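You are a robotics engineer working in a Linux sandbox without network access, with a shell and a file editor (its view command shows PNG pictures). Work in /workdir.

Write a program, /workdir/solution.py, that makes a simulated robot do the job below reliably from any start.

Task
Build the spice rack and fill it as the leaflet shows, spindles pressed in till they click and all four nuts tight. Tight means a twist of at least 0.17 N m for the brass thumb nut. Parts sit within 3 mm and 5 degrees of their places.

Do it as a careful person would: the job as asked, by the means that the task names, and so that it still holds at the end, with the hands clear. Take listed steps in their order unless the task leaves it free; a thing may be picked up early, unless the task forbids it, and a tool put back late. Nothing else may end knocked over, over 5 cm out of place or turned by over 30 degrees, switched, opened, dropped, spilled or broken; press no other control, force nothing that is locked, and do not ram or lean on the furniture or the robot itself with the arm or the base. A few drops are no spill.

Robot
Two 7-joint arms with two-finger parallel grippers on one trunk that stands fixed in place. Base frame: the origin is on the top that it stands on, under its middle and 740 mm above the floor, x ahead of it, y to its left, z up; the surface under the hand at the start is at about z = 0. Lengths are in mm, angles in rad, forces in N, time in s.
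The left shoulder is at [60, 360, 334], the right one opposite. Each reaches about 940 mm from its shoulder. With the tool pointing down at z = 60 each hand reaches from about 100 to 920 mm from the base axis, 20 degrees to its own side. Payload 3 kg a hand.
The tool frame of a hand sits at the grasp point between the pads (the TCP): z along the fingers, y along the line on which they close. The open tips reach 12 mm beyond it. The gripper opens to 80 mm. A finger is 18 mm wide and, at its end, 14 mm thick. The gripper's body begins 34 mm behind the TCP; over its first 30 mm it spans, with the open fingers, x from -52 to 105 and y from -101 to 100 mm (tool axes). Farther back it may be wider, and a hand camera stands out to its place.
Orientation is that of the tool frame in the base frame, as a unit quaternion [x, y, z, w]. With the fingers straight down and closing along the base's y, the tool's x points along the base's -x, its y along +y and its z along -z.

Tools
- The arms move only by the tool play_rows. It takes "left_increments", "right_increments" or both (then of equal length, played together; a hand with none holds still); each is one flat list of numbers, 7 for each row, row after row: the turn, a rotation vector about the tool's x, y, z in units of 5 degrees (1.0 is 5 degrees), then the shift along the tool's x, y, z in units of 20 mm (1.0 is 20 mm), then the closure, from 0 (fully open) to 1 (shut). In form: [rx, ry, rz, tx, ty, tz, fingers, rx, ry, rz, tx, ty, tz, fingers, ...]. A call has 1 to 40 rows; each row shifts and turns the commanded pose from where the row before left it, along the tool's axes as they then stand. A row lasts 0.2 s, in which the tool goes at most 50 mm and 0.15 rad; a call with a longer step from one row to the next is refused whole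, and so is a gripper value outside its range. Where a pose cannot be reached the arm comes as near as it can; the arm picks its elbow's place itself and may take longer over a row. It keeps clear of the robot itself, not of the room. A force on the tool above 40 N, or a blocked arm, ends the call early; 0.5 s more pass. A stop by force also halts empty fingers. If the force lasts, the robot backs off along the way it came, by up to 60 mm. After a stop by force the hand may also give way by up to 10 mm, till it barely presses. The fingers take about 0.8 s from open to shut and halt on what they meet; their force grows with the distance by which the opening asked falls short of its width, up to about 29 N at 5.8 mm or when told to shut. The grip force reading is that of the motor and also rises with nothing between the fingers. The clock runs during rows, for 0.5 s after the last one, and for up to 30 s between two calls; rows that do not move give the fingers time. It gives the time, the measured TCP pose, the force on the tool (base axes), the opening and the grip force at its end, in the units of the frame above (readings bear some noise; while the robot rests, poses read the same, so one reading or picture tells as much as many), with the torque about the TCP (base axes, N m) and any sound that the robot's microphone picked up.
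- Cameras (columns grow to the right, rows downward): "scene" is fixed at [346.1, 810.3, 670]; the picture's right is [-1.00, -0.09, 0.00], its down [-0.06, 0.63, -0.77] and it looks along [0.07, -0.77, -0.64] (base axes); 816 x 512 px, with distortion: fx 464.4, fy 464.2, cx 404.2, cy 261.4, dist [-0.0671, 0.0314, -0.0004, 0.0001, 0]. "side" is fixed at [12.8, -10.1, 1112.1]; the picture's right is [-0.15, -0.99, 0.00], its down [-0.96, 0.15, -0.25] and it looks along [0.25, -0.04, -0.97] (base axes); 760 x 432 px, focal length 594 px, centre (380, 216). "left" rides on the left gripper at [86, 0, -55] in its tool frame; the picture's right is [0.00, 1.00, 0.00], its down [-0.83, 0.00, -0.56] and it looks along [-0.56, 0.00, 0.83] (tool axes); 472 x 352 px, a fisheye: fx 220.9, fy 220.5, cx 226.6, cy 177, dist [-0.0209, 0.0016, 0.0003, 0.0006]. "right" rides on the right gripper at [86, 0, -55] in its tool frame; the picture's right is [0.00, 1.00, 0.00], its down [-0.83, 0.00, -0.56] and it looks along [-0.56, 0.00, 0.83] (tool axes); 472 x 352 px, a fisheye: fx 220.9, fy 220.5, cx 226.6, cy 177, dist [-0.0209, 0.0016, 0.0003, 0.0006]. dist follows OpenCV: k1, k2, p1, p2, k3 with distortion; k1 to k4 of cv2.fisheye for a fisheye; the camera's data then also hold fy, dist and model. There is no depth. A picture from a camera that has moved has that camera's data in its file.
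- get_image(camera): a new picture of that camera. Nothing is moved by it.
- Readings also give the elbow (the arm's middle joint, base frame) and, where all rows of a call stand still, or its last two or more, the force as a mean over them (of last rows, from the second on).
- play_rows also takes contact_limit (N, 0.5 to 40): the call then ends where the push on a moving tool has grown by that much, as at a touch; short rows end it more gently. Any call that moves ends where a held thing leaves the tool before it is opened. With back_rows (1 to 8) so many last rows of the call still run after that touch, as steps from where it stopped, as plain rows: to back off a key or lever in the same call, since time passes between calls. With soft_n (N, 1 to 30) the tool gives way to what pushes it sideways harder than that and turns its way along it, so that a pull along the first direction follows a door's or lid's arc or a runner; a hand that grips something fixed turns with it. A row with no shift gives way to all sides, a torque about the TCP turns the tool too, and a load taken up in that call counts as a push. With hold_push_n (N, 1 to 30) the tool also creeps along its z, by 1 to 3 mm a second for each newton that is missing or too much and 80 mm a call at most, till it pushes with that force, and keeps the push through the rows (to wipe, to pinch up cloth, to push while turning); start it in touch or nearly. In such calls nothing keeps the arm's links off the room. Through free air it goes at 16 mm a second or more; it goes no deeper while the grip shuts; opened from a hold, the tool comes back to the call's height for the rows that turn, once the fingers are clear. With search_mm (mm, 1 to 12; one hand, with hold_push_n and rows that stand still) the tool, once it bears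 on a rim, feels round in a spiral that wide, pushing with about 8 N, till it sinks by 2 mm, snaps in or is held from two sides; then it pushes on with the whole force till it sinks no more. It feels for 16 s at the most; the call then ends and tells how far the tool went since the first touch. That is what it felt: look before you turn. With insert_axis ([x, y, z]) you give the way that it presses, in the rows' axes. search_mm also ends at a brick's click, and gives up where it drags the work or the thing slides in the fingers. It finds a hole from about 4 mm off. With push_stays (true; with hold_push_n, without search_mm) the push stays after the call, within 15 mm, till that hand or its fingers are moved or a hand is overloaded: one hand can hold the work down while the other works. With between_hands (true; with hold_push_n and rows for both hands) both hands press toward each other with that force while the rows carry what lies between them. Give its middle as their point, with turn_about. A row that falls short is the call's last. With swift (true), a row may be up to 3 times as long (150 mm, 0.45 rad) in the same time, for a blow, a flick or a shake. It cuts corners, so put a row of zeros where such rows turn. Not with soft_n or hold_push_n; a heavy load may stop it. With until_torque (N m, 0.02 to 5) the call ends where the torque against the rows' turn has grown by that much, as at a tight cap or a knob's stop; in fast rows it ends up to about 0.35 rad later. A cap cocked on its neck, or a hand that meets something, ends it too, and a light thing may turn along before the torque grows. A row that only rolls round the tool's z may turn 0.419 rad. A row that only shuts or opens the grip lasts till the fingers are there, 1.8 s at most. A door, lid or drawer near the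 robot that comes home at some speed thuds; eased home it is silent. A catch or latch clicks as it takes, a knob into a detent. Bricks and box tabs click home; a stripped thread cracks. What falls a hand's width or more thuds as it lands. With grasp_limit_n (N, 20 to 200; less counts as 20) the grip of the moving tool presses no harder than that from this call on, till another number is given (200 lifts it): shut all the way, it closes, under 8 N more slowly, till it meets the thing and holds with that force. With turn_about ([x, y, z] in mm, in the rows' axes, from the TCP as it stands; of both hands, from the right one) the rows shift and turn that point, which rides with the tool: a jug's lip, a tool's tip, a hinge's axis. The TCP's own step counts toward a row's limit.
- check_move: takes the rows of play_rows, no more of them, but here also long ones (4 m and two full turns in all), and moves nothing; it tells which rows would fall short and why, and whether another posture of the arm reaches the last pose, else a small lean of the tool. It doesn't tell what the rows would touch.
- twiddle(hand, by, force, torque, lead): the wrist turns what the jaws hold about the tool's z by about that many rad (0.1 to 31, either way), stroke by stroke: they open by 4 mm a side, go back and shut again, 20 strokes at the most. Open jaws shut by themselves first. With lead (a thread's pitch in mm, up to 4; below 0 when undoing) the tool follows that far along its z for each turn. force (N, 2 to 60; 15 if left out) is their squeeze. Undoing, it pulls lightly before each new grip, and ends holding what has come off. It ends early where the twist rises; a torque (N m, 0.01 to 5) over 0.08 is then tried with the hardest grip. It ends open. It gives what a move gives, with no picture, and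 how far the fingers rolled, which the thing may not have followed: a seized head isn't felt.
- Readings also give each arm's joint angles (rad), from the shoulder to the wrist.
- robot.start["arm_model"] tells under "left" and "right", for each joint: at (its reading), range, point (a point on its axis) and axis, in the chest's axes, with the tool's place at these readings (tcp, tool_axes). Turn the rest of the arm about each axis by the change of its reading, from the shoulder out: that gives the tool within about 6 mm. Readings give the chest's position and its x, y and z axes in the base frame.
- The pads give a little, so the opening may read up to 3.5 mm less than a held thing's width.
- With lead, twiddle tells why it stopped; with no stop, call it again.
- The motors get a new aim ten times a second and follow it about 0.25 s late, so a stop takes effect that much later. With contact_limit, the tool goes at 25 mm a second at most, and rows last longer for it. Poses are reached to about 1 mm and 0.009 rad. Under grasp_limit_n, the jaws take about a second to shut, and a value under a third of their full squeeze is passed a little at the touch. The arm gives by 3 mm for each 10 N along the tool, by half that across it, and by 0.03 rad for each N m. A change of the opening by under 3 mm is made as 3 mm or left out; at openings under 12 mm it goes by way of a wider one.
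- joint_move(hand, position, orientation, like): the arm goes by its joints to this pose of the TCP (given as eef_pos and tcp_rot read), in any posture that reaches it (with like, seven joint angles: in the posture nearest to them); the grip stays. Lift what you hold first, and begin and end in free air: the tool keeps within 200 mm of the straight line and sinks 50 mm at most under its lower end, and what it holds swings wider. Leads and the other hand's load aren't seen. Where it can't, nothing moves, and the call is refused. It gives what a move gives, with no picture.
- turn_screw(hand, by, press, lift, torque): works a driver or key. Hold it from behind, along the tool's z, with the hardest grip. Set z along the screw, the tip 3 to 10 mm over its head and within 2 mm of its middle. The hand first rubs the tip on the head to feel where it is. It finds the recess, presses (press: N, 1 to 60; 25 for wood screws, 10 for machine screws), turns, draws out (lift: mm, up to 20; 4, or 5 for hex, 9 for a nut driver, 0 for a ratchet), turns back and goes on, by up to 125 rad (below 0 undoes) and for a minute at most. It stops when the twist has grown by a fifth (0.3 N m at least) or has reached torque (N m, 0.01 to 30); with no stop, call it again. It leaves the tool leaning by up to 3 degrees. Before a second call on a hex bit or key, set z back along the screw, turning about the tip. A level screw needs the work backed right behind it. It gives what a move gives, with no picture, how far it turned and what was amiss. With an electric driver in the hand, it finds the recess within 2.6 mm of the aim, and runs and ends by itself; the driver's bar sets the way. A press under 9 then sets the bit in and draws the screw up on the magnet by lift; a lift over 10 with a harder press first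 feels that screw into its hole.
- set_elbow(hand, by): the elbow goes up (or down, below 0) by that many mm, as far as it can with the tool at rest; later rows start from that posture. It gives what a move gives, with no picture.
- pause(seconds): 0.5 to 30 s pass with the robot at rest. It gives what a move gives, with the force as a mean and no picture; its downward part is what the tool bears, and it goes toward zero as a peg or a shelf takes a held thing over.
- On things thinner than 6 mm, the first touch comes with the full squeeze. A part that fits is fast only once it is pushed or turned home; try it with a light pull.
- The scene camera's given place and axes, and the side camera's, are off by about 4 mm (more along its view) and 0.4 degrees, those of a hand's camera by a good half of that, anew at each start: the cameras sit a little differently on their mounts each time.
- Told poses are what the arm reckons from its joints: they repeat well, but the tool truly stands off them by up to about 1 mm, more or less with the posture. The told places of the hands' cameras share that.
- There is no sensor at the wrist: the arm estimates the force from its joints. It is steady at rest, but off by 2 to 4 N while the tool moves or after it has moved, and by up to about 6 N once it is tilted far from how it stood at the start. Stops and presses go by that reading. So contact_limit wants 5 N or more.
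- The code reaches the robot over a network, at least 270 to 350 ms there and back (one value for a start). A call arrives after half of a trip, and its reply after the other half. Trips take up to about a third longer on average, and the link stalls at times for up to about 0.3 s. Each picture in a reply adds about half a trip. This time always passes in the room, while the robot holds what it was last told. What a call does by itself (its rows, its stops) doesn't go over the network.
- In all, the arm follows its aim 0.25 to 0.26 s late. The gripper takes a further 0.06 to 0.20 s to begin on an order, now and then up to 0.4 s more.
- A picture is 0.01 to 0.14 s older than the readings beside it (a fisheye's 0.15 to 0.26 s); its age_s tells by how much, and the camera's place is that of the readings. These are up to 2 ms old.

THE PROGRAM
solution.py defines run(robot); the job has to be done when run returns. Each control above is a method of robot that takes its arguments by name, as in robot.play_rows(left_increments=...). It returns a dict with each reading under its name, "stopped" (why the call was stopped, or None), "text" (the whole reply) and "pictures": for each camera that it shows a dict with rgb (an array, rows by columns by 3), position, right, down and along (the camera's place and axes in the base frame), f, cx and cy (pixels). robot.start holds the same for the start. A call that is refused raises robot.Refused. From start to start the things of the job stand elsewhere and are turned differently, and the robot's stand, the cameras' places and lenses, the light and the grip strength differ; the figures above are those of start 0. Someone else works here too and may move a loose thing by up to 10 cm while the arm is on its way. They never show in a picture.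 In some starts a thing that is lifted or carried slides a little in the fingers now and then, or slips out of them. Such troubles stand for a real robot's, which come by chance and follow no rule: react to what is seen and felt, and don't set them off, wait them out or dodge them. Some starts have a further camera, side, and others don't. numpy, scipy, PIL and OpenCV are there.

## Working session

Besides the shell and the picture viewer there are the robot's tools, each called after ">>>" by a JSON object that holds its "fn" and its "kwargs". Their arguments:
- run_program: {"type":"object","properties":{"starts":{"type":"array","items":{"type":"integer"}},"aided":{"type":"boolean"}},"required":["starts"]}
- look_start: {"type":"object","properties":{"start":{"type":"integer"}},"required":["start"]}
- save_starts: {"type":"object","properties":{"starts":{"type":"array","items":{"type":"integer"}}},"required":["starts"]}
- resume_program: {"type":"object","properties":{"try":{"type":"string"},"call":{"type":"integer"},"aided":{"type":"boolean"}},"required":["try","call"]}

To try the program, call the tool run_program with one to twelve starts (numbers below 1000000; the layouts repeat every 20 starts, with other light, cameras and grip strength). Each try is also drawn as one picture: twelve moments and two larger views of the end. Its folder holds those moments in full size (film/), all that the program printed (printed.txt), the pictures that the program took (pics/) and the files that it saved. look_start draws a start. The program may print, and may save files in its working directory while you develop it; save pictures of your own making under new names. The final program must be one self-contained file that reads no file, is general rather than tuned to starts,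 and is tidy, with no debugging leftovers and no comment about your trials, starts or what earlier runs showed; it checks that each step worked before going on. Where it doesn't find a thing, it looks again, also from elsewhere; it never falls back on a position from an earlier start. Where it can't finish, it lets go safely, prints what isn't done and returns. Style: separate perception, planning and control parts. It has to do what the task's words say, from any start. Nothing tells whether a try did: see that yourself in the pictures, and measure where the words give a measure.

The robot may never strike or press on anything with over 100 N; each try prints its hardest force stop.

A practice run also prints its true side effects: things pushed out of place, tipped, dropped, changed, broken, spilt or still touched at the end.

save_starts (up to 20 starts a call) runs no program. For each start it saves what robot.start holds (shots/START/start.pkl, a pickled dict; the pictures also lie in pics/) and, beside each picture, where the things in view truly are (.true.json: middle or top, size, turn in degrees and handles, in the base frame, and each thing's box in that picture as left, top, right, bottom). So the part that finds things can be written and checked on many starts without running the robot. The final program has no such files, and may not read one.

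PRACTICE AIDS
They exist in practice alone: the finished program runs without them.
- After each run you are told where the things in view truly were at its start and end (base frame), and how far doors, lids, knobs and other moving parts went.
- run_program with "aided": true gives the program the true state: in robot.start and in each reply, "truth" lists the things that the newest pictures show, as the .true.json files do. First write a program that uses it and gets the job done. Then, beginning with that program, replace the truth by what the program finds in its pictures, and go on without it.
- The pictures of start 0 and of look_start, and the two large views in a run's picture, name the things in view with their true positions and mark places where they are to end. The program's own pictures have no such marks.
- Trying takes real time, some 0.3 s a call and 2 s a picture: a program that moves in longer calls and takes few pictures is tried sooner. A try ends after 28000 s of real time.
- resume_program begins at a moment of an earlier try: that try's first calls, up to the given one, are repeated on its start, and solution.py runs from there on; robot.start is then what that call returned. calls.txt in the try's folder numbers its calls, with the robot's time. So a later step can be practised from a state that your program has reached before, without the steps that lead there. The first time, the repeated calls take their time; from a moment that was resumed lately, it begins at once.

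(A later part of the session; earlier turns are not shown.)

```bash
cd /workdir && cat src/g_control.py src/h_job.py
```

```text
# ======================================================================================================
# Control
# ======================================================================================================

class Setback(Exception):
    """A step did not work; it may be tried again after a new look."""


class Arm:
    """One arm: its readings, its moves and its camera."""

    def __init__(self, robot, name, readings):
        self.robot, self.name, self.readings = robot, name, readings
        model = robot.start['arm_model'][name]
        self.chain = Chain(model, np.array(robot.start['chest position'], float))
        self.lens = Lens(robot.start['pictures'][name], self.tool)
        self.aim = self.tool
        self.closure = 0.0
        self.other, self.load, self.sounds = None, None, []

    def reading(self, name):
        return np.array(self.readings[f'{self.name}_{name}'], float)

    @property
    def tool(self):
        return pose(self.reading('eef_pos'), Rotation.from_quat(self.reading('tcp_rot')).as_matrix())

    @property
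    def posture(self):
        return self.reading('joint angles')

    @property
    def opening(self):
        return float(self.reading('opening'))

    def hand(self):
        """The hand and what it holds, as spheres in the tool frame."""
        return np.concatenate([hand_spheres(self.opening)] + [solid.spheres() for solid in self.held()])

    def held(self):
        return self.load.solids() if self.load else []

    def body(self):
        return self.chain.filled(self.posture, self.hand())

    def call(self, control, **arguments):
        try:
            reply = getattr(self.robot, control)(**arguments)
        except self.robot.Refused as refusal:
            raise Setback(f'{control} was refused: {refusal}')
        self.readings.update(reply)
        self.sounds.append(str(reply.get('heard') or ''))
        return reply

    def play(self, poses, **options):
        """Leads the tool through the poses, one row each."""
        poses = list(poses)
        while True:
            rows = []
            for goal in poses[:40]:
                step = inverse(self.aim) @ goal
                rows += [*rotation_vector(step[:3, :3]) / np.radians(5), *step[:3, 3] / 20, self.closure]
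                self.aim = goal
            reply = self.call('play_rows', **{f'{self.name}_increments': [float(v) for v in rows]}, **options)
            distance, angle = apart(self.aim, self.tool)
            if reply['stopped'] or distance > 12 or angle > 0.1:
                self.aim = self.tool
                return reply
            poses = poses[40:]
            if not poses:
                return reply

    def line(self, goal, step=30.0, **options):
        """Moves the tool straight to a pose, by at most `step` in each row."""
        start = self.aim
        spin = rotation_vector(start[:3, :3].T @ goal[:3, :3])
        count = int(max(apart(start, goal)[0] / step, np.linalg.norm(spin) / 0.12)) + 1
        shares = np.arange(1, count + 1) / count
        return self.play([pose(start[:3, 3] + s * (goal[:3, 3] - start[:3, 3]), (start @ turn(*s * spin))[:3, :3])
                          for s in shares], **options)

    def follow(self, postures):
        """Goes by the joints through the postures, in legs that keep the tool near their chords."""
        for goal in postures:
            start = self.posture
            path = self.chain.forward(np.linspace(start, goal, 9))[:, :3, 3]
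            bow = np.linalg.norm(path - np.linspace(path[0], path[-1], 9), axis=1).max()
            legs = int(max(np.sqrt(bow / 45), np.abs(goal - start)[:6].max() / 1.6)) + 1
            for posture in np.linspace(start, goal, legs + 1)[1:]:
                tool = self.chain.forward(posture)[0]
                try:
                    reply = self.call('joint_move', hand=self.name, position=tool[:3, 3].tolist(), like=posture.tolist(),
                                      orientation=Rotation.from_matrix(tool[:3, :3]).as_quat().tolist())
                    self.aim = tool
                except Setback:
                    way = self.chain.forward(np.linspace(self.posture, posture, 60))
                    pace = max(apart(*pair)[0] / 35 + apart(*pair)[1] / 0.12 for pair in zip(way, way[1:]))
                    reply = self.play(way[::-max(int(1 / max(pace, 0.01)), 1)][::-1])
                if reply['stopped'] or apart(tool, self.tool)[0] > 8:
                    self.aim = self.tool
                    self.chain.failed.append(postures[-1])
                    raise Setback(f'the {self.name} arm was stopped on its way: {reply["stopped"] or "out of reach"}')

    def open_to(self, width):
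        self.closure = float(np.clip(1 - width / 80, 0, 1))
        return self.play([self.aim])

    def look(self):
        picture = self.call('get_image', camera=self.name)['pictures'][self.name]
        own = self.body()[:(self.chain.links <= 3).sum()]
        return View(picture, self.lens, self.tool, self.opening, np.concatenate([own, self.other.body()]), self.held())

    def downward(self):
        """The way down in the axes of the commanded pose."""
        return (-self.aim[2, :3]).tolist()

    def feel_in(self, push, radius):
        """Feels round in a spiral for the hole that the held thing rests beside."""
        reply = self.play([self.aim] * 2, hold_push_n=push, search_mm=radius, insert_axis=self.downward())
        self.aim = self.tool
        return reply

    def twiddle(self, by, torque, **options):
        """Turns what stands between the jaws, and tells whether the twist rose to the torque."""
        reply = self.call('twiddle', hand=self.name, by=by, torque=torque, **options)
        self.aim, self.closure = self.tool, 1 - self.opening / 80
        if reply['stopped'] and 'twist' not in reply['stopped']:
            raise Setback(f'the turning was stopped: {reply["stopped"]}')
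        return bool(reply['stopped']), abs(float(reply.get('fingers rolled') or 0))


# ======================================================================================================
# The job
# ======================================================================================================

ATTEMPTS = 7
IN_HAND = (5, 0.5, 5, 0.5, 8, 0.5)
RUN_DOWN_TORQUE, FINAL_TORQUE = 0.12, 0.25


class Changed(Setback):
    """The table is not as the plan took it to be."""


class Blocked(Setback):
    """The load cannot be set down where it was meant to go."""


class Job:
    """Carries out the leaflet's steps and checks each of them."""

    def __init__(self, robot):
        readings = dict(robot.start)
        self.arms = left, right = [Arm(robot, name, readings) for name in ('left', 'right')]
        left.other, right.other = right, left
        self.bench = Bench(POLE + left.chain.stand + right.chain.stand)
        self.planner, self.navigator = Planner(self.arms, self.bench), Navigator(self.bench)
        self.seats, self.filled = seats_of(COLOURS), {}

    # Getting about and looking

    def go(self, arm, posture):
        if np.abs(arm.posture - posture).max() > 0.01:
            route = self.navigator.route(arm, posture)
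            if route is None:
                raise Setback(f'the {arm.name} arm finds no way')
            arm.follow(route)

    def make_way(self, arm, postures):
        for rest in self.navigator.ways_aside(arm, postures, arm.hand()):
            route = self.navigator.route(arm.other, rest)
            if route is not None:
                return arm.other.follow(route)

    def view_from(self, arm, posture):
        """The view from a posture, in a list that is empty if the arm cannot get there."""
        route = None if posture is None else self.navigator.route(arm, posture)
        if route is None:
            return []
        arm.follow(route)
        return [arm.look()]

    def look_round(self, arm, stop, target):
        """Looks at a point from the side, and then from above the stop, where the arm stays."""
        views = self.view_from(arm, self.navigator.side_view(arm, stop.postures[0], target))
        self.go(arm, stop.postures[0])
        return views + [arm.look()]

    def survey(self, wanted):
        """Looks over the table from above, and from further places as long as a wanted thing is missing."""
        views = []
        for spots in LOOKOUTS:
            for arm in self.arms:
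                side = np.sign(arm.chain.shoulder[1])
                self.make_way(arm, [resting_postures(arm.chain)[5]])
                for x, y in spots:
                    views += self.view_from(arm, self.navigator.lookout(arm, x, side * y))
            self.bench.take_stock(views, wanted)
            if not any(thing.missing for thing in wanted):
                return views
        raise Setback('not found: ' + ', '.join(thing.kind for thing in wanted if thing.missing))

    def get_bearings(self):
        """Finds everything, and learns from the shelf how each hand's camera truly sits."""
        bench = self.bench
        for arm in self.arms:
            arm.line(raised(arm.tool, max(LOOKOUT_HEIGHT - arm.tool[2, 3], 0)), 45)
        views = self.survey(bench.landmarks)
        close = []
        for arm in self.arms[::-1]:
            postures = self.navigator.round_of(arm, bench.shelf.frame)
            if len(postures):
                self.make_way(arm, postures)
                own = [view for posture in postures for view in self.view_from(arm, posture)]
                self.relocate(own, bench.shelf)
                fit = bench.fit(bench.shelf, bench.shelf.frame, own, (10, 6, 3, 2, 2), calibrate=len(own) > 2)
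                note(f'calibrated {arm.name} {np.round(fit.values[6:], 1)} {fit.share:.2f}', 2)
                bench.shelf.place = fit.frame
                close += own
        for thing in bench.loose():
            fit = bench.fit(thing, thing.frame, views, (3, 2))
            if fit.share > 0.5:
                thing.place = fit.frame
        bench.take_stock(views, bench.things)
        if bench.missing():
            views += self.survey(bench.things)
        bench.tell_apart(close or views, views)
        self.seats = seats_of(bench.jar_order)

    def relocate(self, views, target):
        """Brings the bench up to date from the views; the target has to be among what is found."""
        before = {thing: thing.place for thing in self.bench.things if thing.support is None and not thing.missing}
        for thing in self.bench.follow_up(views, target):
            raise Changed(f'the {thing.kind} is not where it was')
        return [thing for thing, place in before.items() if np.linalg.norm(place[:3, 3] - thing.place[:3, 3]) > 12
                or apart(place, thing.place)[1] > 0.12 and not thing.shape[0].is_round]

    # Taking up and setting down

    def take(self, transfer):
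        arm, thing, hold = transfer.arm, transfer.thing, HOLDS[transfer.thing.kind]
        self.make_way(arm, [*transfer.start.postures, *transfer.end.postures])
        if abs(arm.opening - hold.wide) > 3:
            arm.open_to(hold.wide)
        variant = inverse(thing.frame) @ transfer.start.frame
        views = self.look_round(arm, transfer.start, (transfer.start.frame @ transfer.grasp)[:3, 3])
        moved = self.relocate(views, thing.root)
        if moved:
            raise Changed(f'the {moved[0].kind} has been moved')
        self.bench.examine(thing, views)
        tool = thing.frame @ variant @ transfer.grasp
        arm.line(raised(tool, 26))
        reply = arm.line(tool, 10, contact_limit=12)
        if reply['stopped'] and apart(tool, arm.tool)[0] > 3:
            arm.chain.failed.append(transfer.start.postures[1])
            raise Setback(f'the fingers met something above the {thing.kind}')
        arm.open_to(0)
        miss = inverse(arm.tool) @ tool
        note(f'  grip {arm.opening:.1f} miss {np.round(miss[:3, 3], 1)}', 3)
        if abs(arm.opening - hold.width) > 3:
            raise Setback(f'the jaws did not close on the {thing.kind}')
        self.bench.things.remove(thing)
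        thing.place = shift(miss[0, 3], 0, miss[2, 3]) @ turn(y=rotation_vector(miss[:3, :3])[1]) @ inverse(transfer.grasp)
        thing.support, arm.load = None, thing
        lift = np.subtract(*arm.chain.forward(transfer.start.postures)[:, 2, 3])
        arm.line(raised(arm.aim, 20), 6)
        arm.line(raised(arm.aim, lift - 20), 20)
        self.check_grip(arm)

    def check_grip(self, arm):
        """Gives up a load that has left the jaws."""
        if arm.load and arm.opening < HOLDS[arm.load.kind].width - 5:
            thing, arm.load = arm.load, None
            thing.place, thing.missing = on_table(*(arm.tool @ thing.place)[:2, 3]), True
            self.bench.things.append(thing)
            raise Setback(f'the {thing.kind} slipped out of the jaws')

    def measure_load(self, arm, views):
        """Sees how the held part truly sits in the jaws."""
        thing = arm.load
        others = self.bench.fixed + self.bench.solids()
        still = Fit(thing.shape, thing.place, views, others, np.full(6, 0.02), (2,), np.eye(4), True)
        fit = Fit(thing.shape, thing.place, views, others, IN_HAND, (14, 8, 4, 2, 2), np.eye(4), True)
        note(f'  load {np.round(fit.values[[0, 1, 2, 4]], 1)} doubt {np.round(fit.doubt[[0, 2, 4]], 1)} {still.share:.2f}>{fit.share:.2f} n{fit.count}', 3)
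        if False and fit.share > still.share + 0.12 and np.linalg.norm(fit.values[[0, 2, 4]]) > 2.5:
            thing.place = fit.frame
            for view in views:
                view.load = arm.held()

    def bring(self, arm, goal, seat=None):
        """Carries the load over its goal and measures there; gives the pose that the part is to take."""
        thing, bench = arm.load, self.bench
        grasp = inverse(thing.place)[None]
        stop = self.planner.stops(arm, thing, goal, grasp, HOLDS[thing.kind].loose, seat, near=arm.posture)[0]
        if not np.isfinite(stop.cost):
            raise Blocked(f'the {thing.kind} cannot be set down as it is held')
        self.make_way(arm, stop.postures)
        variant = inverse(bench.shelf.frame) @ stop.frame if seat else None
        views = self.look_round(arm, stop, raised(stop.frame, seat.entry if seat else 0)[:3, 3])
        self.check_grip(arm)
        self.measure_load(arm, views)
        moved = self.relocate(views, bench.shelf if seat else None)
        if moved:
            raise Changed(f'the {moved[0].kind} has been moved')
        return (bench.shelf.frame @ variant if seat else stop.frame), stop

    def lower(self, arm, frame, entry):
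        """Lets the load down till it bears on something; gives how far above the frame it stands then."""
        tool = frame @ inverse(arm.load.place)
        arm.line(raised(tool, entry + 14))
        way = np.concatenate([np.arange(entry + 9, 7, -5), np.arange(6, -4.5, -2)])
        arm.play([raised(tool, height) for height in way], contact_limit=8)
        self.check_grip(arm)
        note(f'  down {np.round((inverse(frame) @ arm.tool @ arm.load.place)[:3, 3], 1)}', 3)
        return self.height(arm, frame)

    @staticmethod
    def height(arm, frame):
        return (arm.tool @ arm.load.place)[2, 3] - frame[2, 3]

    def let_go(self, arm, frame, support=None):
        thing, arm.load = arm.load, None
        thing.place, thing.support = frame if support is None else inverse(support.frame) @ frame, support
        self.bench.things.append(thing)
        arm.aim = raised(arm.tool, 0.5)
        arm.open_to(HOLDS[thing.kind].loose)
        return thing

    def rise(self, arm, stop):
        arm.line(raised(arm.aim, max(arm.chain.forward(stop.postures[0])[0, 2, 3] - arm.aim[2, 3], 20)), 20)

    def put_by(self, arm, spot):
        """Sets the load down on the table."""
        frame, stop = self.bring(arm, spot)
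        if self.lower(arm, frame, 0) > 6:
            self.rise(arm, stop)
            raise Blocked('the spot on the table is not free')
        self.let_go(arm, frame)
        self.rise(arm, stop)

    # Building

    def insert(self, arm, seat):
        """Puts the load into its seat and makes it fast there."""
        frame, stop = self.bring(arm, self.bench.shelf.frame @ seat.place, seat)
        arm.sounds.clear()
        height = self.lower(arm, frame, seat.entry)
        if height > seat.resting + 2.6:
            arm.feel_in(10, 4)
            if self.height(arm, frame) > seat.resting + 2.6:
                arm.line(raised(arm.aim, -self.height(arm, frame) - 3), 4, contact_limit=8)
            self.check_grip(arm)
            height = self.height(arm, frame)
            note(f'  felt {np.round((inverse(frame) @ arm.tool @ arm.load.place)[:3, 3], 1)}', 2)
        if not -3.5 < height - seat.resting < 2.6 and not (seat.kind == 'spindle' and -3.5 < height < 6):
            self.rise(arm, stop)
            arm.chain.failed.append(stop.postures[1])
            raise Setback(f'the {seat.kind} did not go in')
        if seat.kind == 'spindle':
            self.click_home(arm, frame, stop)
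        thing = self.let_go(arm, self.bench.shelf.frame @ seat.place, self.bench.shelf)
        thing.fitted = True
        self.filled[seat] = thing
        if seat.kind == 'nut':
            self.tighten(arm)
        self.rise(arm, stop)

    def click_home(self, arm, frame, stop):
        for force in (25, 34):
            if not any('snap' in sound or 'click' in sound for sound in arm.sounds):
                arm.line(raised(arm.aim, -self.height(arm, frame) - 12), 2, contact_limit=force)
                note(f'  pushed {self.height(arm, frame):.1f}', 3)
        if not any('snap' in sound or 'click' in sound for sound in arm.sounds):
            self.rise(arm, stop)
            raise Setback('the spindle did not click')

    def tighten(self, arm):
        """Runs down the nut between the jaws and tightens it."""
        middle, rolled = arm.tool[:3, 3], 0.0
        for _ in range(6):
            firm, angle = arm.twiddle(16.0, RUN_DOWN_TORQUE, lead=1.0)
            rolled += angle
            note(f'  nut {rolled:.1f} {np.round(arm.tool[:3, 3] - middle, 1)}', 3)
            if firm:
                break
            arm.line(shift(*np.clip(middle - arm.tool[:3, 3], -3, 3)[:2]) @ arm.aim)
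        if not any(arm.twiddle(1.5, FINAL_TORQUE)[0] for _ in range(2)):
            raise Setback('the nut did not come tight')

    def carry_out(self, transfer):
        note(f'{transfer.thing.kind} by {transfer.arm.name} cost {transfer.cost:.1f} tilt {tilt_of(DOWN @ transfer.grasp):.1f} x {transfer.grasp[0, 3]:.0f}' + ('' if transfer.seat else f' to {np.round(transfer.end.frame[:2, 3])}'), 2)
        self.take(transfer)
        if transfer.seat:
            self.insert(transfer.arm, transfer.seat)
        else:
            self.put_by(transfer.arm, transfer.end.frame)

    def unload(self, arm):
        """Puts the load down on any free spot."""
        for spot in self.planner.free_spots(arm.load, 8):
            try:
                return self.put_by(arm, spot)
            except Blocked:
                continue
        raise Setback(f'there is no place for the {arm.load.kind}')

    def persist(self, step):
        """Repeats a step, getting clear and looking anew after each setback, till it says that it is done."""
        setbacks = 0
        for _ in range(3 * ATTEMPTS):
            try:
                if step():
                    return
            except Setback as setback:
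                note(f'SETBACK {setback}', 1)
                setbacks += 0.4 if isinstance(setback, Changed) else 1
                if setbacks >= ATTEMPTS:
                    raise
                self.get_clear()
        raise Setback('too many moves were needed')

    def get_clear(self):
        for arm in self.arms:
            try:
                self.check_grip(arm)
            except Setback as setback:
                note(f'SETBACK {setback}', 1)
            if not arm.load and arm.closure > 0.95:
                arm.open_to(max(arm.opening + 14, 30))
            hand = arm.hand()
            lowest = (carry(arm.tool, hand[:, :3])[:, 2] - hand[:, 3]).min()
            if lowest < CEILING - 15:
                arm.aim = arm.tool
                arm.line(raised(arm.aim, CEILING - lowest), 15)

    def holder_of_load(self):
        return next((arm for arm in self.arms if arm.load), None)

    def make_room(self):
        """Moves the shelf if the hands cannot work on it, and parts that the rack would shut in."""
        if self.holder_of_load():
            self.unload(self.holder_of_load())
        if self.bench.missing():
            self.survey(self.bench.things)
        transfer = not self.resited and self.planner.better_site(self.seats)
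        self.resited = not transfer
        transfer = transfer or self.planner.hemmed_in(self.seats)
        if transfer:
            self.carry_out(transfer)
            self.resited = True
        return not transfer

    def fill(self, seat):
        arm = self.holder_of_load()
        if self.bench.missing():
            self.survey(self.bench.things)
        if arm and arm.load.kind == seat.kind:
            try:
                self.insert(arm, seat)
            except Blocked:
                self.unload(arm)
        elif arm:
            self.unload(arm)
        elif seat not in self.filled:
            transfer = self.planner.next_transfer(seat)
            if transfer is None:
                raise Setback(f'no hand gets the {seat.kind} to its place')
            self.carry_out(transfer)
        return seat in self.filled

    def rest(self):
        for arm in self.arms:
            self.go(arm, resting_postures(arm.chain)[0])

    def work(self):
        self.resited = False
        self.persist(lambda: self.get_bearings() or True)
        self.persist(self.make_room)
        for seat in self.seats:
            self.persist(lambda: self.fill(seat))


def run(robot):
    job = Job(robot)
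    try:
        job.work()
    except Setback as setback:
        print(f'Stopped, because {setback}.')
    undone = [seat.kind for seat in job.seats if seat not in job.filled]
    print('Not done: ' + ', '.join(undone) if undone else 'The rack is built and filled.')
    job.get_clear()
    job.rest()
```

```bash
cd /workdir && cat dev/build.sh dev/devlog.py dev/common.py dev/nt.sh dev/calls.py dev/gaps.py dev/feas.py dev/smoke.py; nproc; free -g
```

```text
#!/bin/bash
# usage: build.sh [tail files in dev/...]   (no args = final file)
cd /workdir; cat src/*.py > dev/sol.py; cp dev/sol.py solution.py
for f in "$@"; do cat dev/$f.py >> solution.py; done
python3 -m py_compile solution.py


class _Log:
    def __init__(s, robot):
        import time, pickle, glob
        s._r = robot; s.start = robot.start; s.Refused = robot.Refused; s.items = []; s.t0 = time.time(); s.n = 0; s.old = []; s.lines = []
        replay = globals().get('REPLAY')
        if replay:
            s.start, items = pickle.load(open(glob.glob(f'/workdir/runs/{replay[0]}/log.pkl')[0], 'rb')); s.old = items[:replay[1]]
        s.quiet = bool(s.old); s.out = open('notes.txt', 'w'); s.keep = open('log.stream', 'wb'); pickle.dump(s.start, s.keep)
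    def __getattr__(s, name):
        import pickle
        def f(**k):
            s.n += 1
            try: r = getattr(s._r, name)(**k)
            except s._r.Refused as e:
                pickle.dump((name, k, str(e)), s.keep); note(f'REFUSED {name} {str(e)[:150]}', 3); raise
            pickle.dump((name, k, r if name == 'get_image' else {a: b for a, b in r.items() if a != 'pictures'}), s.keep); s.keep.flush()
            s.time = r.get('time') or s.time
            if name == 'get_image': s.truth = r.get('truth') or []
            extra = [l for l in r['text'].split('\n') if l and not l.startswith(('time', 'left_', 'right_', 'chest', 'left joints', 'right joints', 'taken', 'truth', 'stops so far'))]
            if r.get('stopped') and r['stopped'] not in ' '.join(extra): extra.append('stopped: ' + r['stopped'])
            extra = [e for e in extra if 'by as much as was asked' not in e]
            if extra: note(f'    {name}: ' + ' | '.join(extra).replace('the twist at the wrist rose to the torque asked for','torque').replace('the commanded pose now lies on the row\'s line, as far along as the tool got','')[:400], 3)
            return r
        return f


_run = run
def run(robot):
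    import time, pickle
    global note
    log = _Log(robot); log.time = 0
    def note(text, level=1):
        log.out.write(f'[{log.n} {log.time or 0:.0f}s] {text}\n'); log.out.flush()
        if level <= LEVEL: print(f'[{log.n}] {text}'[:110])
    states = open('states.stream', 'wb'); follow = Bench.follow_up; stock = Bench.take_stock
    def keep(self, tag, views, target=None):
        pickle.dump((log.n, tag, len(views), self.things.index(target) if target else None, [(t.kind, t.place, t.support and t.support.kind, t.missing, t.fitted) for t in self.things],
                     [(v.lens.error, [(s.frame, s.half, s.is_round, s.colour) for s in v.load]) for v in views]), states); states.flush()
    def follow_up(self, views, target): keep(self, 'follow', views, target); r = follow(self, views, target); target and check(target, target.frame, np.eye(4)); return r
    def take_stock(self, views, w): stock(self, views, w); keep(self, 'stock', views)
    Bench.follow_up, Bench.take_stock = follow_up, take_stock
    NAMES = {'rack shelf board': 'shelf', 'gallery spindle': 'spindle', 'brass thumb nut': 'nut', 'paprika jar': 'red jar', 'turmeric jar': 'yellow jar', 'oregano jar': 'green jar', 'pepper jar': 'black jar'}
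    def check(*a):
        try: check1(*a)
        except Exception as e: note(f'check failed {e!r}', 3)
    def check1(thing, frame, axes):
        kind = thing.kind
        if kind == 'holder': kind, frame = 'back board', frame @ shift(z=16)
        T = [t for t in log.truth if NAMES.get(t['name'], t['name']) == kind]
        if T:
            mid = (frame @ shift(z=T[0]['size'][2] / 2))[:3, 3]; t = min(T, key=lambda t: np.linalg.norm(mid - t['centre']))
            d = (t['yaw'] + 90 * (kind == 'end board') - np.degrees(yaw_of(frame)) + 90) % 180 - 90
            if np.linalg.norm(mid - t['centre']) < 60: note(f'  TRUE {"held " if axes[2, 2] < 0.9 else ""}{kind} {np.round((t["centre"] - mid) @ axes[:3, :3], 1)} tilt {t["tilt"]}' + ('' if SHAPES[kind][0].is_round else f' yaw {d:.1f}'), 3)
    measure = Job.measure_load
    def measure_load(self, arm, views):
        check(arm.load, arm.tool @ arm.load.place, on_table(0, 0, np.arctan2(-arm.tool[0, 1], arm.tool[1, 1])) @ DOWN)
        pickle.dump((log.n, 'load', len(views), arm.load.kind, arm.load.place), states)
        return measure(self, arm, views)
    Job.measure_load = measure_load
    try: _run(log)
    except Exception:
        import traceback; print(traceback.format_exc()[-700:]); note(traceback.format_exc(), 3)
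    print('calls %d sim %.0f real %.0f cpu %.0f' % (log.n, log.time or 0, time.time() - log.t0, time.process_time()))
import pickle, json, glob, numpy as np, cv2
from PIL import Image
def load(s): return pickle.load(open(f'/workdir/shots/{s}/start.pkl','rb'))
def truth(s):
    T={}
    for f in glob.glob(f'/workdir/shots/{s}/pics/*.true.json'):
        for t in json.load(open(f))['things']:
            T[(t['name'],tuple(t['centre']))]=t
    return sorted(T.values(),key=lambda t:t['name'])
def save(name,img,scale=1):
    if scale!=1: img=cv2.resize(img,None,fx=scale,fy=scale,interpolation=cv2.INTER_CUBIC)
    Image.fromarray(np.ascontiguousarray(img).astype(np.uint8)).save('/workdir/dev/'+name)
import os
def pic(run,n):
    f=sorted(glob.glob(f'/workdir/runs/{run}*/pics/{n:03d}_*.png'))[0] if isinstance(n,int) else glob.glob(f'/workdir/runs/{run}*/pics/{n}.png')[0]
    d=json.load(open(f[:-4]+'.json')); d={k:(np.array(v) if isinstance(v,list) else v) for k,v in d.items()}
    d['rgb']=np.array(Image.open(f).convert('RGB')); return d
def sheet(name,ims,cols=2,scale=2,labels=None):
    ims=[cv2.resize(i,None,fx=scale,fy=scale,interpolation=cv2.INTER_CUBIC) for i in ims]
    if labels:
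        for i,l in zip(ims,labels): cv2.putText(i,str(l),(3,18),0,0.6,(255,0,255),2)
    H=max(i.shape[0] for i in ims);W=max(i.shape[1] for i in ims)
    ims=[np.pad(i,((0,H-i.shape[0]),(0,W-i.shape[1]),(0,0))) for i in ims]
    while len(ims)%cols: ims.append(ims[0]*0)
    save(name,np.vstack([np.hstack(ims[i:i+cols]) for i in range(0,len(ims),cols)]))
def project(c,P):
    P=np.asarray(P,float)-c['position']
    x,y,z=P@c['right'],P@c['down'],P@c['along']
    if c.get('model')=='fisheye':
        r=np.hypot(x,y)+1e-12; th=np.arctan2(r,z); k=c['dist']; t2=th*th
        s=th*(1+t2*(k[0]+t2*(k[1]+t2*(k[2]+t2*k[3]))))/r
        a,b=x*s,y*s
    else:
        a,b=x/z,y/z
        if 'dist' in c:
            k1,k2,p1,p2,k3=c['dist']; r2=a*a+b*b; m=1+r2*(k1+r2*(k2+r2*k3))
            a,b=a*m+2*p1*a*b+p2*(r2+2*a*a), b*m+p1*(r2+2*b*b)+2*p2*a*b
    return np.stack([c['cx']+c['f']*a,c['cy']+c.get('fy',c['f'])*b],-1)
def plane(c,o,u,v,ur,vr,res):
    U,V=np.meshgrid(np.arange(ur[0],ur[1],res),np.arange(vr[1],vr[0],-res))
    P=np.array(o)+U[...,None]*np.array(u)+V[...,None]*np.array(v)
    q=project(c,P).astype(np.float32)
    return cv2.remap(c['rgb'],q[...,0],q[...,1],cv2.INTER_CUBIC)
def top(c,x,y,yaw,z,ur,vr,res,grid=10):
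    a=np.radians(yaw); im=plane(c,[x,y,z],[np.cos(a),np.sin(a),0],[-np.sin(a),np.cos(a),0],ur,vr,res)
    if grid:
      for u in range(int(np.ceil(ur[0]/grid))*grid,ur[1],grid):
        for v in range(int(np.ceil(vr[0]/grid))*grid,vr[1],grid):
            cv2.circle(im,(int(round((u-ur[0])/res)),int(round((vr[1]-v)/res))),2 if u==0 or v==0 else 1,(0,0,255),-1)
    return im
from scipy.optimize import least_squares
def tri(obs):
    r=least_squares(lambda P:np.concatenate([project(c,P)-np.array(u) for c,u in obs]),[300,0,50.])
    return np.round(r.x,1),np.round(np.abs(r.fun).max(),1)
def onz(c,u,z):
    r=least_squares(lambda P:project(c,[P[0],P[1],z])-np.array(u),c['position'][:2]+c['along'][:2]*100); return np.round(r.x,1)
def stream(f):
    out=[]; f=open(f,'rb')
    while True:
        try: out.append(pickle.load(f))
        except Exception: return out
def log(run):
    if os.path.exists(f'/workdir/runs/{run}/log.stream'): o=stream(f'/workdir/runs/{run}/log.stream'); return o[0],o[1:]
    return pickle.load(open((glob.glob(f'/workdir/runs/{run}/log.pkl') or glob.glob(f'/workdir/runs/{run}*/log.pkl'))[0],'rb'))
def pics(run):
    return [list(r['pictures'].values())[0] for n,k,r in log(run)[1] if n=='get_image']
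def views(run):
    import sol
    st,items=log(run); rd=dict(st)
    class R: start=st
    A={h:sol.Arm(R,h,rd) for h in('left','right')}; V=[]; A['left'].other=A['right']; A['right'].other=A['left']
    for i,(n,k,r) in enumerate(items):
        if isinstance(r,str): continue
        rd.update(r)
        if n=='get_image' and k['camera'] in A:
            a=A[k['camera']]; v=sol.View(r['pictures'][a.name],a.lens,a.tool,a.opening,np.concatenate([a.body()[:(a.chain.links<=3).sum()],a.other.body()])); v.name=a.name; v.call=i+1; v.truth=r.get('truth'); V.append(v)
    return V,A,st
def draw(v,solids,others=(),scale=2,reach=3):
    import sol
    im=cv2.resize(v.rgb,None,fx=scale,fy=scale,interpolation=cv2.INTER_CUBIC)
    e=sol.Edges(v,list(solids),list(others)+v.hand(loaded=False),reach,{})
    m=e.misses(np.eye(4),None)
    for p,f,d in zip(v.pixels(e.points),e.found,m):
        cv2.circle(im,tuple(np.round((p+.5)*scale-.5).astype(int).tolist()),1,(0,255,0) if f and abs(d)<1.2 else (255,0,0) if f else (0,0,255),-1)
    return im
def rect(v,F,ur,vr,res,grid=10):
    "picture on the plane xy of frame F"
    import sol
    U,W=np.meshgrid(np.arange(ur[0],ur[1],res),np.arange(vr[1],vr[0],-res))
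    q=v.pixels(sol.carry(F,np.stack([U,W,0*U],-1))).astype(np.float32)
    im=cv2.remap(v.rgb,q[...,0],q[...,1],cv2.INTER_CUBIC)
    for u in range(int(np.ceil(ur[0]/grid))*grid,int(ur[1]),grid):
        for w in range(int(np.ceil(vr[0]/grid))*grid,int(vr[1]),grid):
            cv2.circle(im,(int(round((u-ur[0])/res)),int(round((vr[1]-w)/res))),2 if u==0 or w==0 else 1,(0,0,255),-1)
    return im
def fitdims(make,p0,views,others=(),rounds=4,reach=(6,3,2,2)):
    "make(p)->solids; fits p by edges"
    import sol
    p=np.array(p0,float)
    for r in reach:
        S=make(p); E=[]
        for v in views:
            for i,s in enumerate(S):
                if s.colour is None: continue
                rest=[sol.Solid(x.frame,x.half,x.is_round,None) if j!=i else x for j,x in enumerate(S)]
                e=sol.Edges(v,rest,list(others)+v.hand(),r,{}); E.append((i,e,s.local(e.points)/s.half))
        def res(q):
            S=make(q)
            return np.concatenate([(e.places-(e.normals*e.view.pixels(sol.carry(S[i].frame,l*S[i].half))).sum(1))[e.found] for i,e,l in E]+[(q-p0)*.02])
        o=least_squares(res,p,loss='cauchy',f_scale=r/4); p=o.x
    return np.round(p,2),round(float(np.median(np.abs(o.fun))),2)
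def calibrated(run,S0,last=27):
    import sol
    V,A,st=views(run)
    for h in A:
        vs=[v for v in V if v.name==h and v.call<last and v.eye[2]<300]
        A[h].shelf=sol.Fit(sol.SHAPES['shelf'],S0,vs,[],sol.STANDING,(10,6,3,2,2),calibrate=True).frame
    return {v.call:v for v in V},A
NAMES={'rack shelf board':'shelf','gallery spindle':'spindle','brass thumb nut':'nut','paprika jar':'red jar','turmeric jar':'yellow jar','oregano jar':'green jar','pepper jar':'black jar'}
def true_things(s):
    import sol
    out=[]
    for t in truth(s%20):
        k=NAMES.get(t['name'],t['name'])
        out.append(sol.Thing(k,sol.on_table(*t['centre'][:2],np.radians(t['yaw']+(90 if k=='end board' else 0)),t['foot_top_z'][0])))
        if k=='back board': out.append(sol.Thing('holder',out[-1].frame@sol.shift(z=-16)))
    return out
def state(run,call):
    "bench and views as they were at a follow_up/take_stock after the call"
    import sol
    V,A,st=views(run); rec=[r for r in stream(f'/workdir/runs/{run}/states.stream') if r[0]==call and r[1]!='load'][-1]
    B=sol.Bench(sol.POLE+A['left'].chain.stand+A['right'].chain.stand); B.things=[]
    for k,p,s,m,f in rec[4]:
        t={'leaflet':B.leaflet,'shelf':B.shelf,'holder':B.holder}.get(k) or sol.Thing(k); t.place,t.missing,t.fitted=p,m,f
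        t.support={'shelf':B.shelf,'holder':B.holder}.get(s); B.things.append(t)
    vs=[v for v in V if v.call<=call][-rec[2]:]
    for v,(e,l) in zip(vs,rec[5]): v.lens.error=e; v.load=[sol.Solid(*x) for x in l]
    return B,vs,(B.things[rec[3]] if rec[3] is not None else None),A
def crop(v,p,size,im=None,scale=1):
    u=(v.pixels(np.array(p,float))+.5)*scale-.5; return cv2.getRectSubPix(v.rgb if im is None else im,(size*scale,size*scale),tuple(map(float,u)))
def wire(v,solids,scale=3,im=None,col=(0,255,0)):
    import sol
    if im is None: im=cv2.resize(v.rgb,None,fx=scale,fy=scale,interpolation=cv2.INTER_CUBIC)
    for s in solids:
        P,_=sol.rim_of(s,v.eye,1.2)
        for p in v.pixels(P): cv2.circle(im,tuple(np.round((p+.5)*scale-.5).astype(int).tolist()),0,col,-1)
    return im
#!/bin/bash
# nt.sh RUN FROM TO [WIDTH] [keep spots]
grep -v "${5:-spot }" /workdir/runs/$1/notes.txt | awk -F'[][ ]' -v a=$2 -v b=$3 '$2>=a && $2<=b' | sed 's/the commanded pose is now the measured one//; s/(the readings are from after the stop)//; s/approached as far as the arm can//; s/(1 is at the shoulder)//; s/  */ /g; s/doubt \[[^]]*\]//; s/fingers rolled/rolled/' | cut -c1-${4:-170} | uniq
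from common import *
import sys
for a in sys.argv[1:]:
  run,cs=a.split('@'); st,it=log(run); print(run)
  for c in map(int,cs.split(',')):
    n,k,r=it[c-1]; h=k.get('hand') or k.get('camera') or ('left' if 'left_increments' in k else 'right')
    if isinstance(r,str) or n=='get_image': print(c,n); continue
    print(c,n[:5],len(k.get(h+'_increments',[]))//7,k.get('contact_limit',''),r[h+'_eef_pos'],'F',r[h+'_ft_force'],'o',r[h+'_opening'],r[h+'_grip_force'],np.round(r[h+'_joint angles'],2),(r['stopped'] or '')[:70])
from common import *
import sol,sys
from sol import *
def arms_at(run,c):
    st,it=log(run); rd=dict(st)
    class R: start=st
    A={h:sol.Arm(R,h,rd) for h in('left','right')}; A['left'].other=A['right']; A['right'].other=A['left']
    for n,k,r in it[:c]:
        if not isinstance(r,str): rd.update(r)
    n,k,r=it[c-1]
    return A[k.get('hand') or ('left' if 'left_increments' in k else 'right')],it
def parts(arm,q=None):
    ch=arm.chain; q=arm.posture if q is None else q; S=ch.filled(q,hand_spheres(arm.opening)); L=np.append(ch.links,[6]*(len(S)-len(ch.links))); out=[]
    for nm,sl,m in [('stand%d'%i,s,L>=2) for i,s in enumerate(ch.stand)]+[('pole%d'%i,s,L>=1) for i,s in enumerate(POLE)]+[('ostand%d'%i,s,L>=2) for i,s in enumerate(arm.other.chain.stand)]:
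        d=np.where(m,sl.distance(S[:,:3])-S[:,3],999); out.append((d.min(),nm,L[d.argmin()],np.round(S[d.argmin()])))
    for nm,O,m in (('inner',S[L<=1],L>=4),('other',arm.other.body(),L>=0)):
        d=np.where(m,(np.linalg.norm(S[:,None,:3]-O[:,:3],axis=-1)-O[:,3]).min(1)-S[:,3],999); out.append((d.min(),nm,L[d.argmin()],np.round(S[d.argmin()])))
    return ' | '.join('%s %.0f L%d %s'%(n,g,l,p) for g,n,l,p in sorted(out,key=lambda o:o[0])[:3])
if __name__=='__main__':
  for a in sys.argv[1:]:
    run,c=a.split('@'); arm,it=arms_at(run,int(c))
    print(a,arm.name,np.round(arm.tool[:3,3]),np.round(arm.posture,2),'\n    ',parts(arm))
from common import *
import sol,sys,time
from sol import *
import os
LF=json.load(open('leaflets.json')); NUT=json.load(open('nuts.json')) if os.path.exists('nuts.json') else {}
def setup(n):
    st=load(n)
    class R: start=st
    A={h:Arm(R,h,dict(st)) for h in('left','right')}; A['left'].other=A['right']; A['right'].other=A['left']
    T=true_things(n)
    T.append(Thing('leaflet',on_table(*LF.get(str(n),(560,0,-1.57)))))
    if str(n) in NUT: T.append(Thing('nut',on_table(*NUT[str(n)])))
    return A,T
def bench(A,T):
    B=Bench(POLE+A['left'].chain.stand+A['right'].chain.stand); T=list(T)
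    for t in list(B.things):
        if t.support is None:
            c=[x for x in T if x.kind==t.kind]
            if c: t.place,t.missing=c[0].frame,False; T.remove(c[0])
            else: B.things.remove(t)
    B.jar_order=COLOURS; return B
if __name__=='__main__':
  sol.LEVEL=int(os.environ.get('L',1))
  for n in map(int,sys.argv[1:]):
    A,T=setup(n); B=bench(A,T); P=Planner(list(A.values()),B); t0=time.time(); seats=seats_of(COLOURS); out=[]
    def say(t): return f"{t.thing.kind[:2]}{t.arm.name[0]}{t.cost:.1f}"+(f"(t{tilt_of(DOWN@t.grasp):.1f})" if t.cost>2 else '')
    t=P.better_site(seats)
    if t: out.append('SHELF'+say(t)+str(np.round(t.end.frame[:2,3]))); B.shelf.place=t.end.frame
    out.append('%.0fs'%(time.time()-t0))
    for seat in seats:
        if not [x for x in B.of(seat.kind) if x.support is not B.shelf]: continue
        for k in range(4):
            t=P.next_transfer(seat)
            if not t: out.append(seat.kind+'!!!'); x=[x for x in B.of(seat.kind) if x.support is not B.shelf][0]; x.place,x.support=seat.place,B.shelf; break
            out.append(say(t)+('' if t.seat else '>'))
            if t.seat: t.thing.place,t.thing.support=seat.place,B.shelf; break
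            t.thing.place=t.end.frame
        else: out.append('LOOP')
    print(n,' '.join(out),'%.0fs'%(time.time()-t0),flush=True)
"ideal robot: moves exactly; pictures are replayed from a run as long as the calls match"
import sys,os,runpy,numpy as np
sys.path.insert(0,'/workdir/dev')
from common import log
st,it=log(sys.argv[1]); os.makedirs('/tmp/smoke',exist_ok=True); os.chdir('/tmp/smoke')
class Done(BaseException): pass
class R:
    start=st; i=0
    class Refused(Exception): pass
    def __getattr__(s,name):
        def f(**k):
            n,kk,r=it[R.i]; R.i+=1
            if n!=name or R.i>int(sys.argv[2]): raise Done(f'{R.i} {n} vs {name}')
            if isinstance(r,str): raise R.Refused(r)
            return r
        return f
try: runpy.run_path('/workdir/solution.py')['run'](R())
except Done as e: print('diverged/ended at',e)
2
               total        used        free      shared  buff/cache   available
Mem:               3           0           3           0           0           3
Swap:              0           0           0
```

```bash
cd /workdir && ls runs | tail -30; ls runs/022_start24; ls runs/022_start24/film | head -20; cat runs/022_start24/printed.txt | tail -20; ls shots | head -30; df -h /workdir | tail -1
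```

```text
016_start5
017_start5
018_start5
019_start25
020_start25
021_start20
021_start21
021_start22
021_start23
021_start24
021_start26
021_start27
021_start28
021_start29
021_start30
021_start31
021_start32
022_start20
022_start21
022_start22
022_start23
022_start24
022_start26
022_start27
022_start28
022_start29
022_start30
022_start31
022_start32
023_start5
calls.txt
film
film.png
log.stream
notes.txt
pics
printed.txt
solution.py
states.stream
00_0s.png
01_33s.png
02_81s.png
03_154s.png
04_217s.png
05_300s.png
06_416s.png
07_649s.png
08_952s.png
09_1169s.png
10_1435s.png
11_1649s.png
[238] SETBACK the black jar has been moved
[285] SETBACK the nut did not come tight
[356] SETBACK the black jar has been moved
The rack is built and filled.
calls 451 sim 1649 real 1741 cpu 200
0
1
10
11
12
13
14
15
16
17
18
19
2
3
4
5
6
7
8
9
/dev/vda        252G  3.0G   79G   4% /
```

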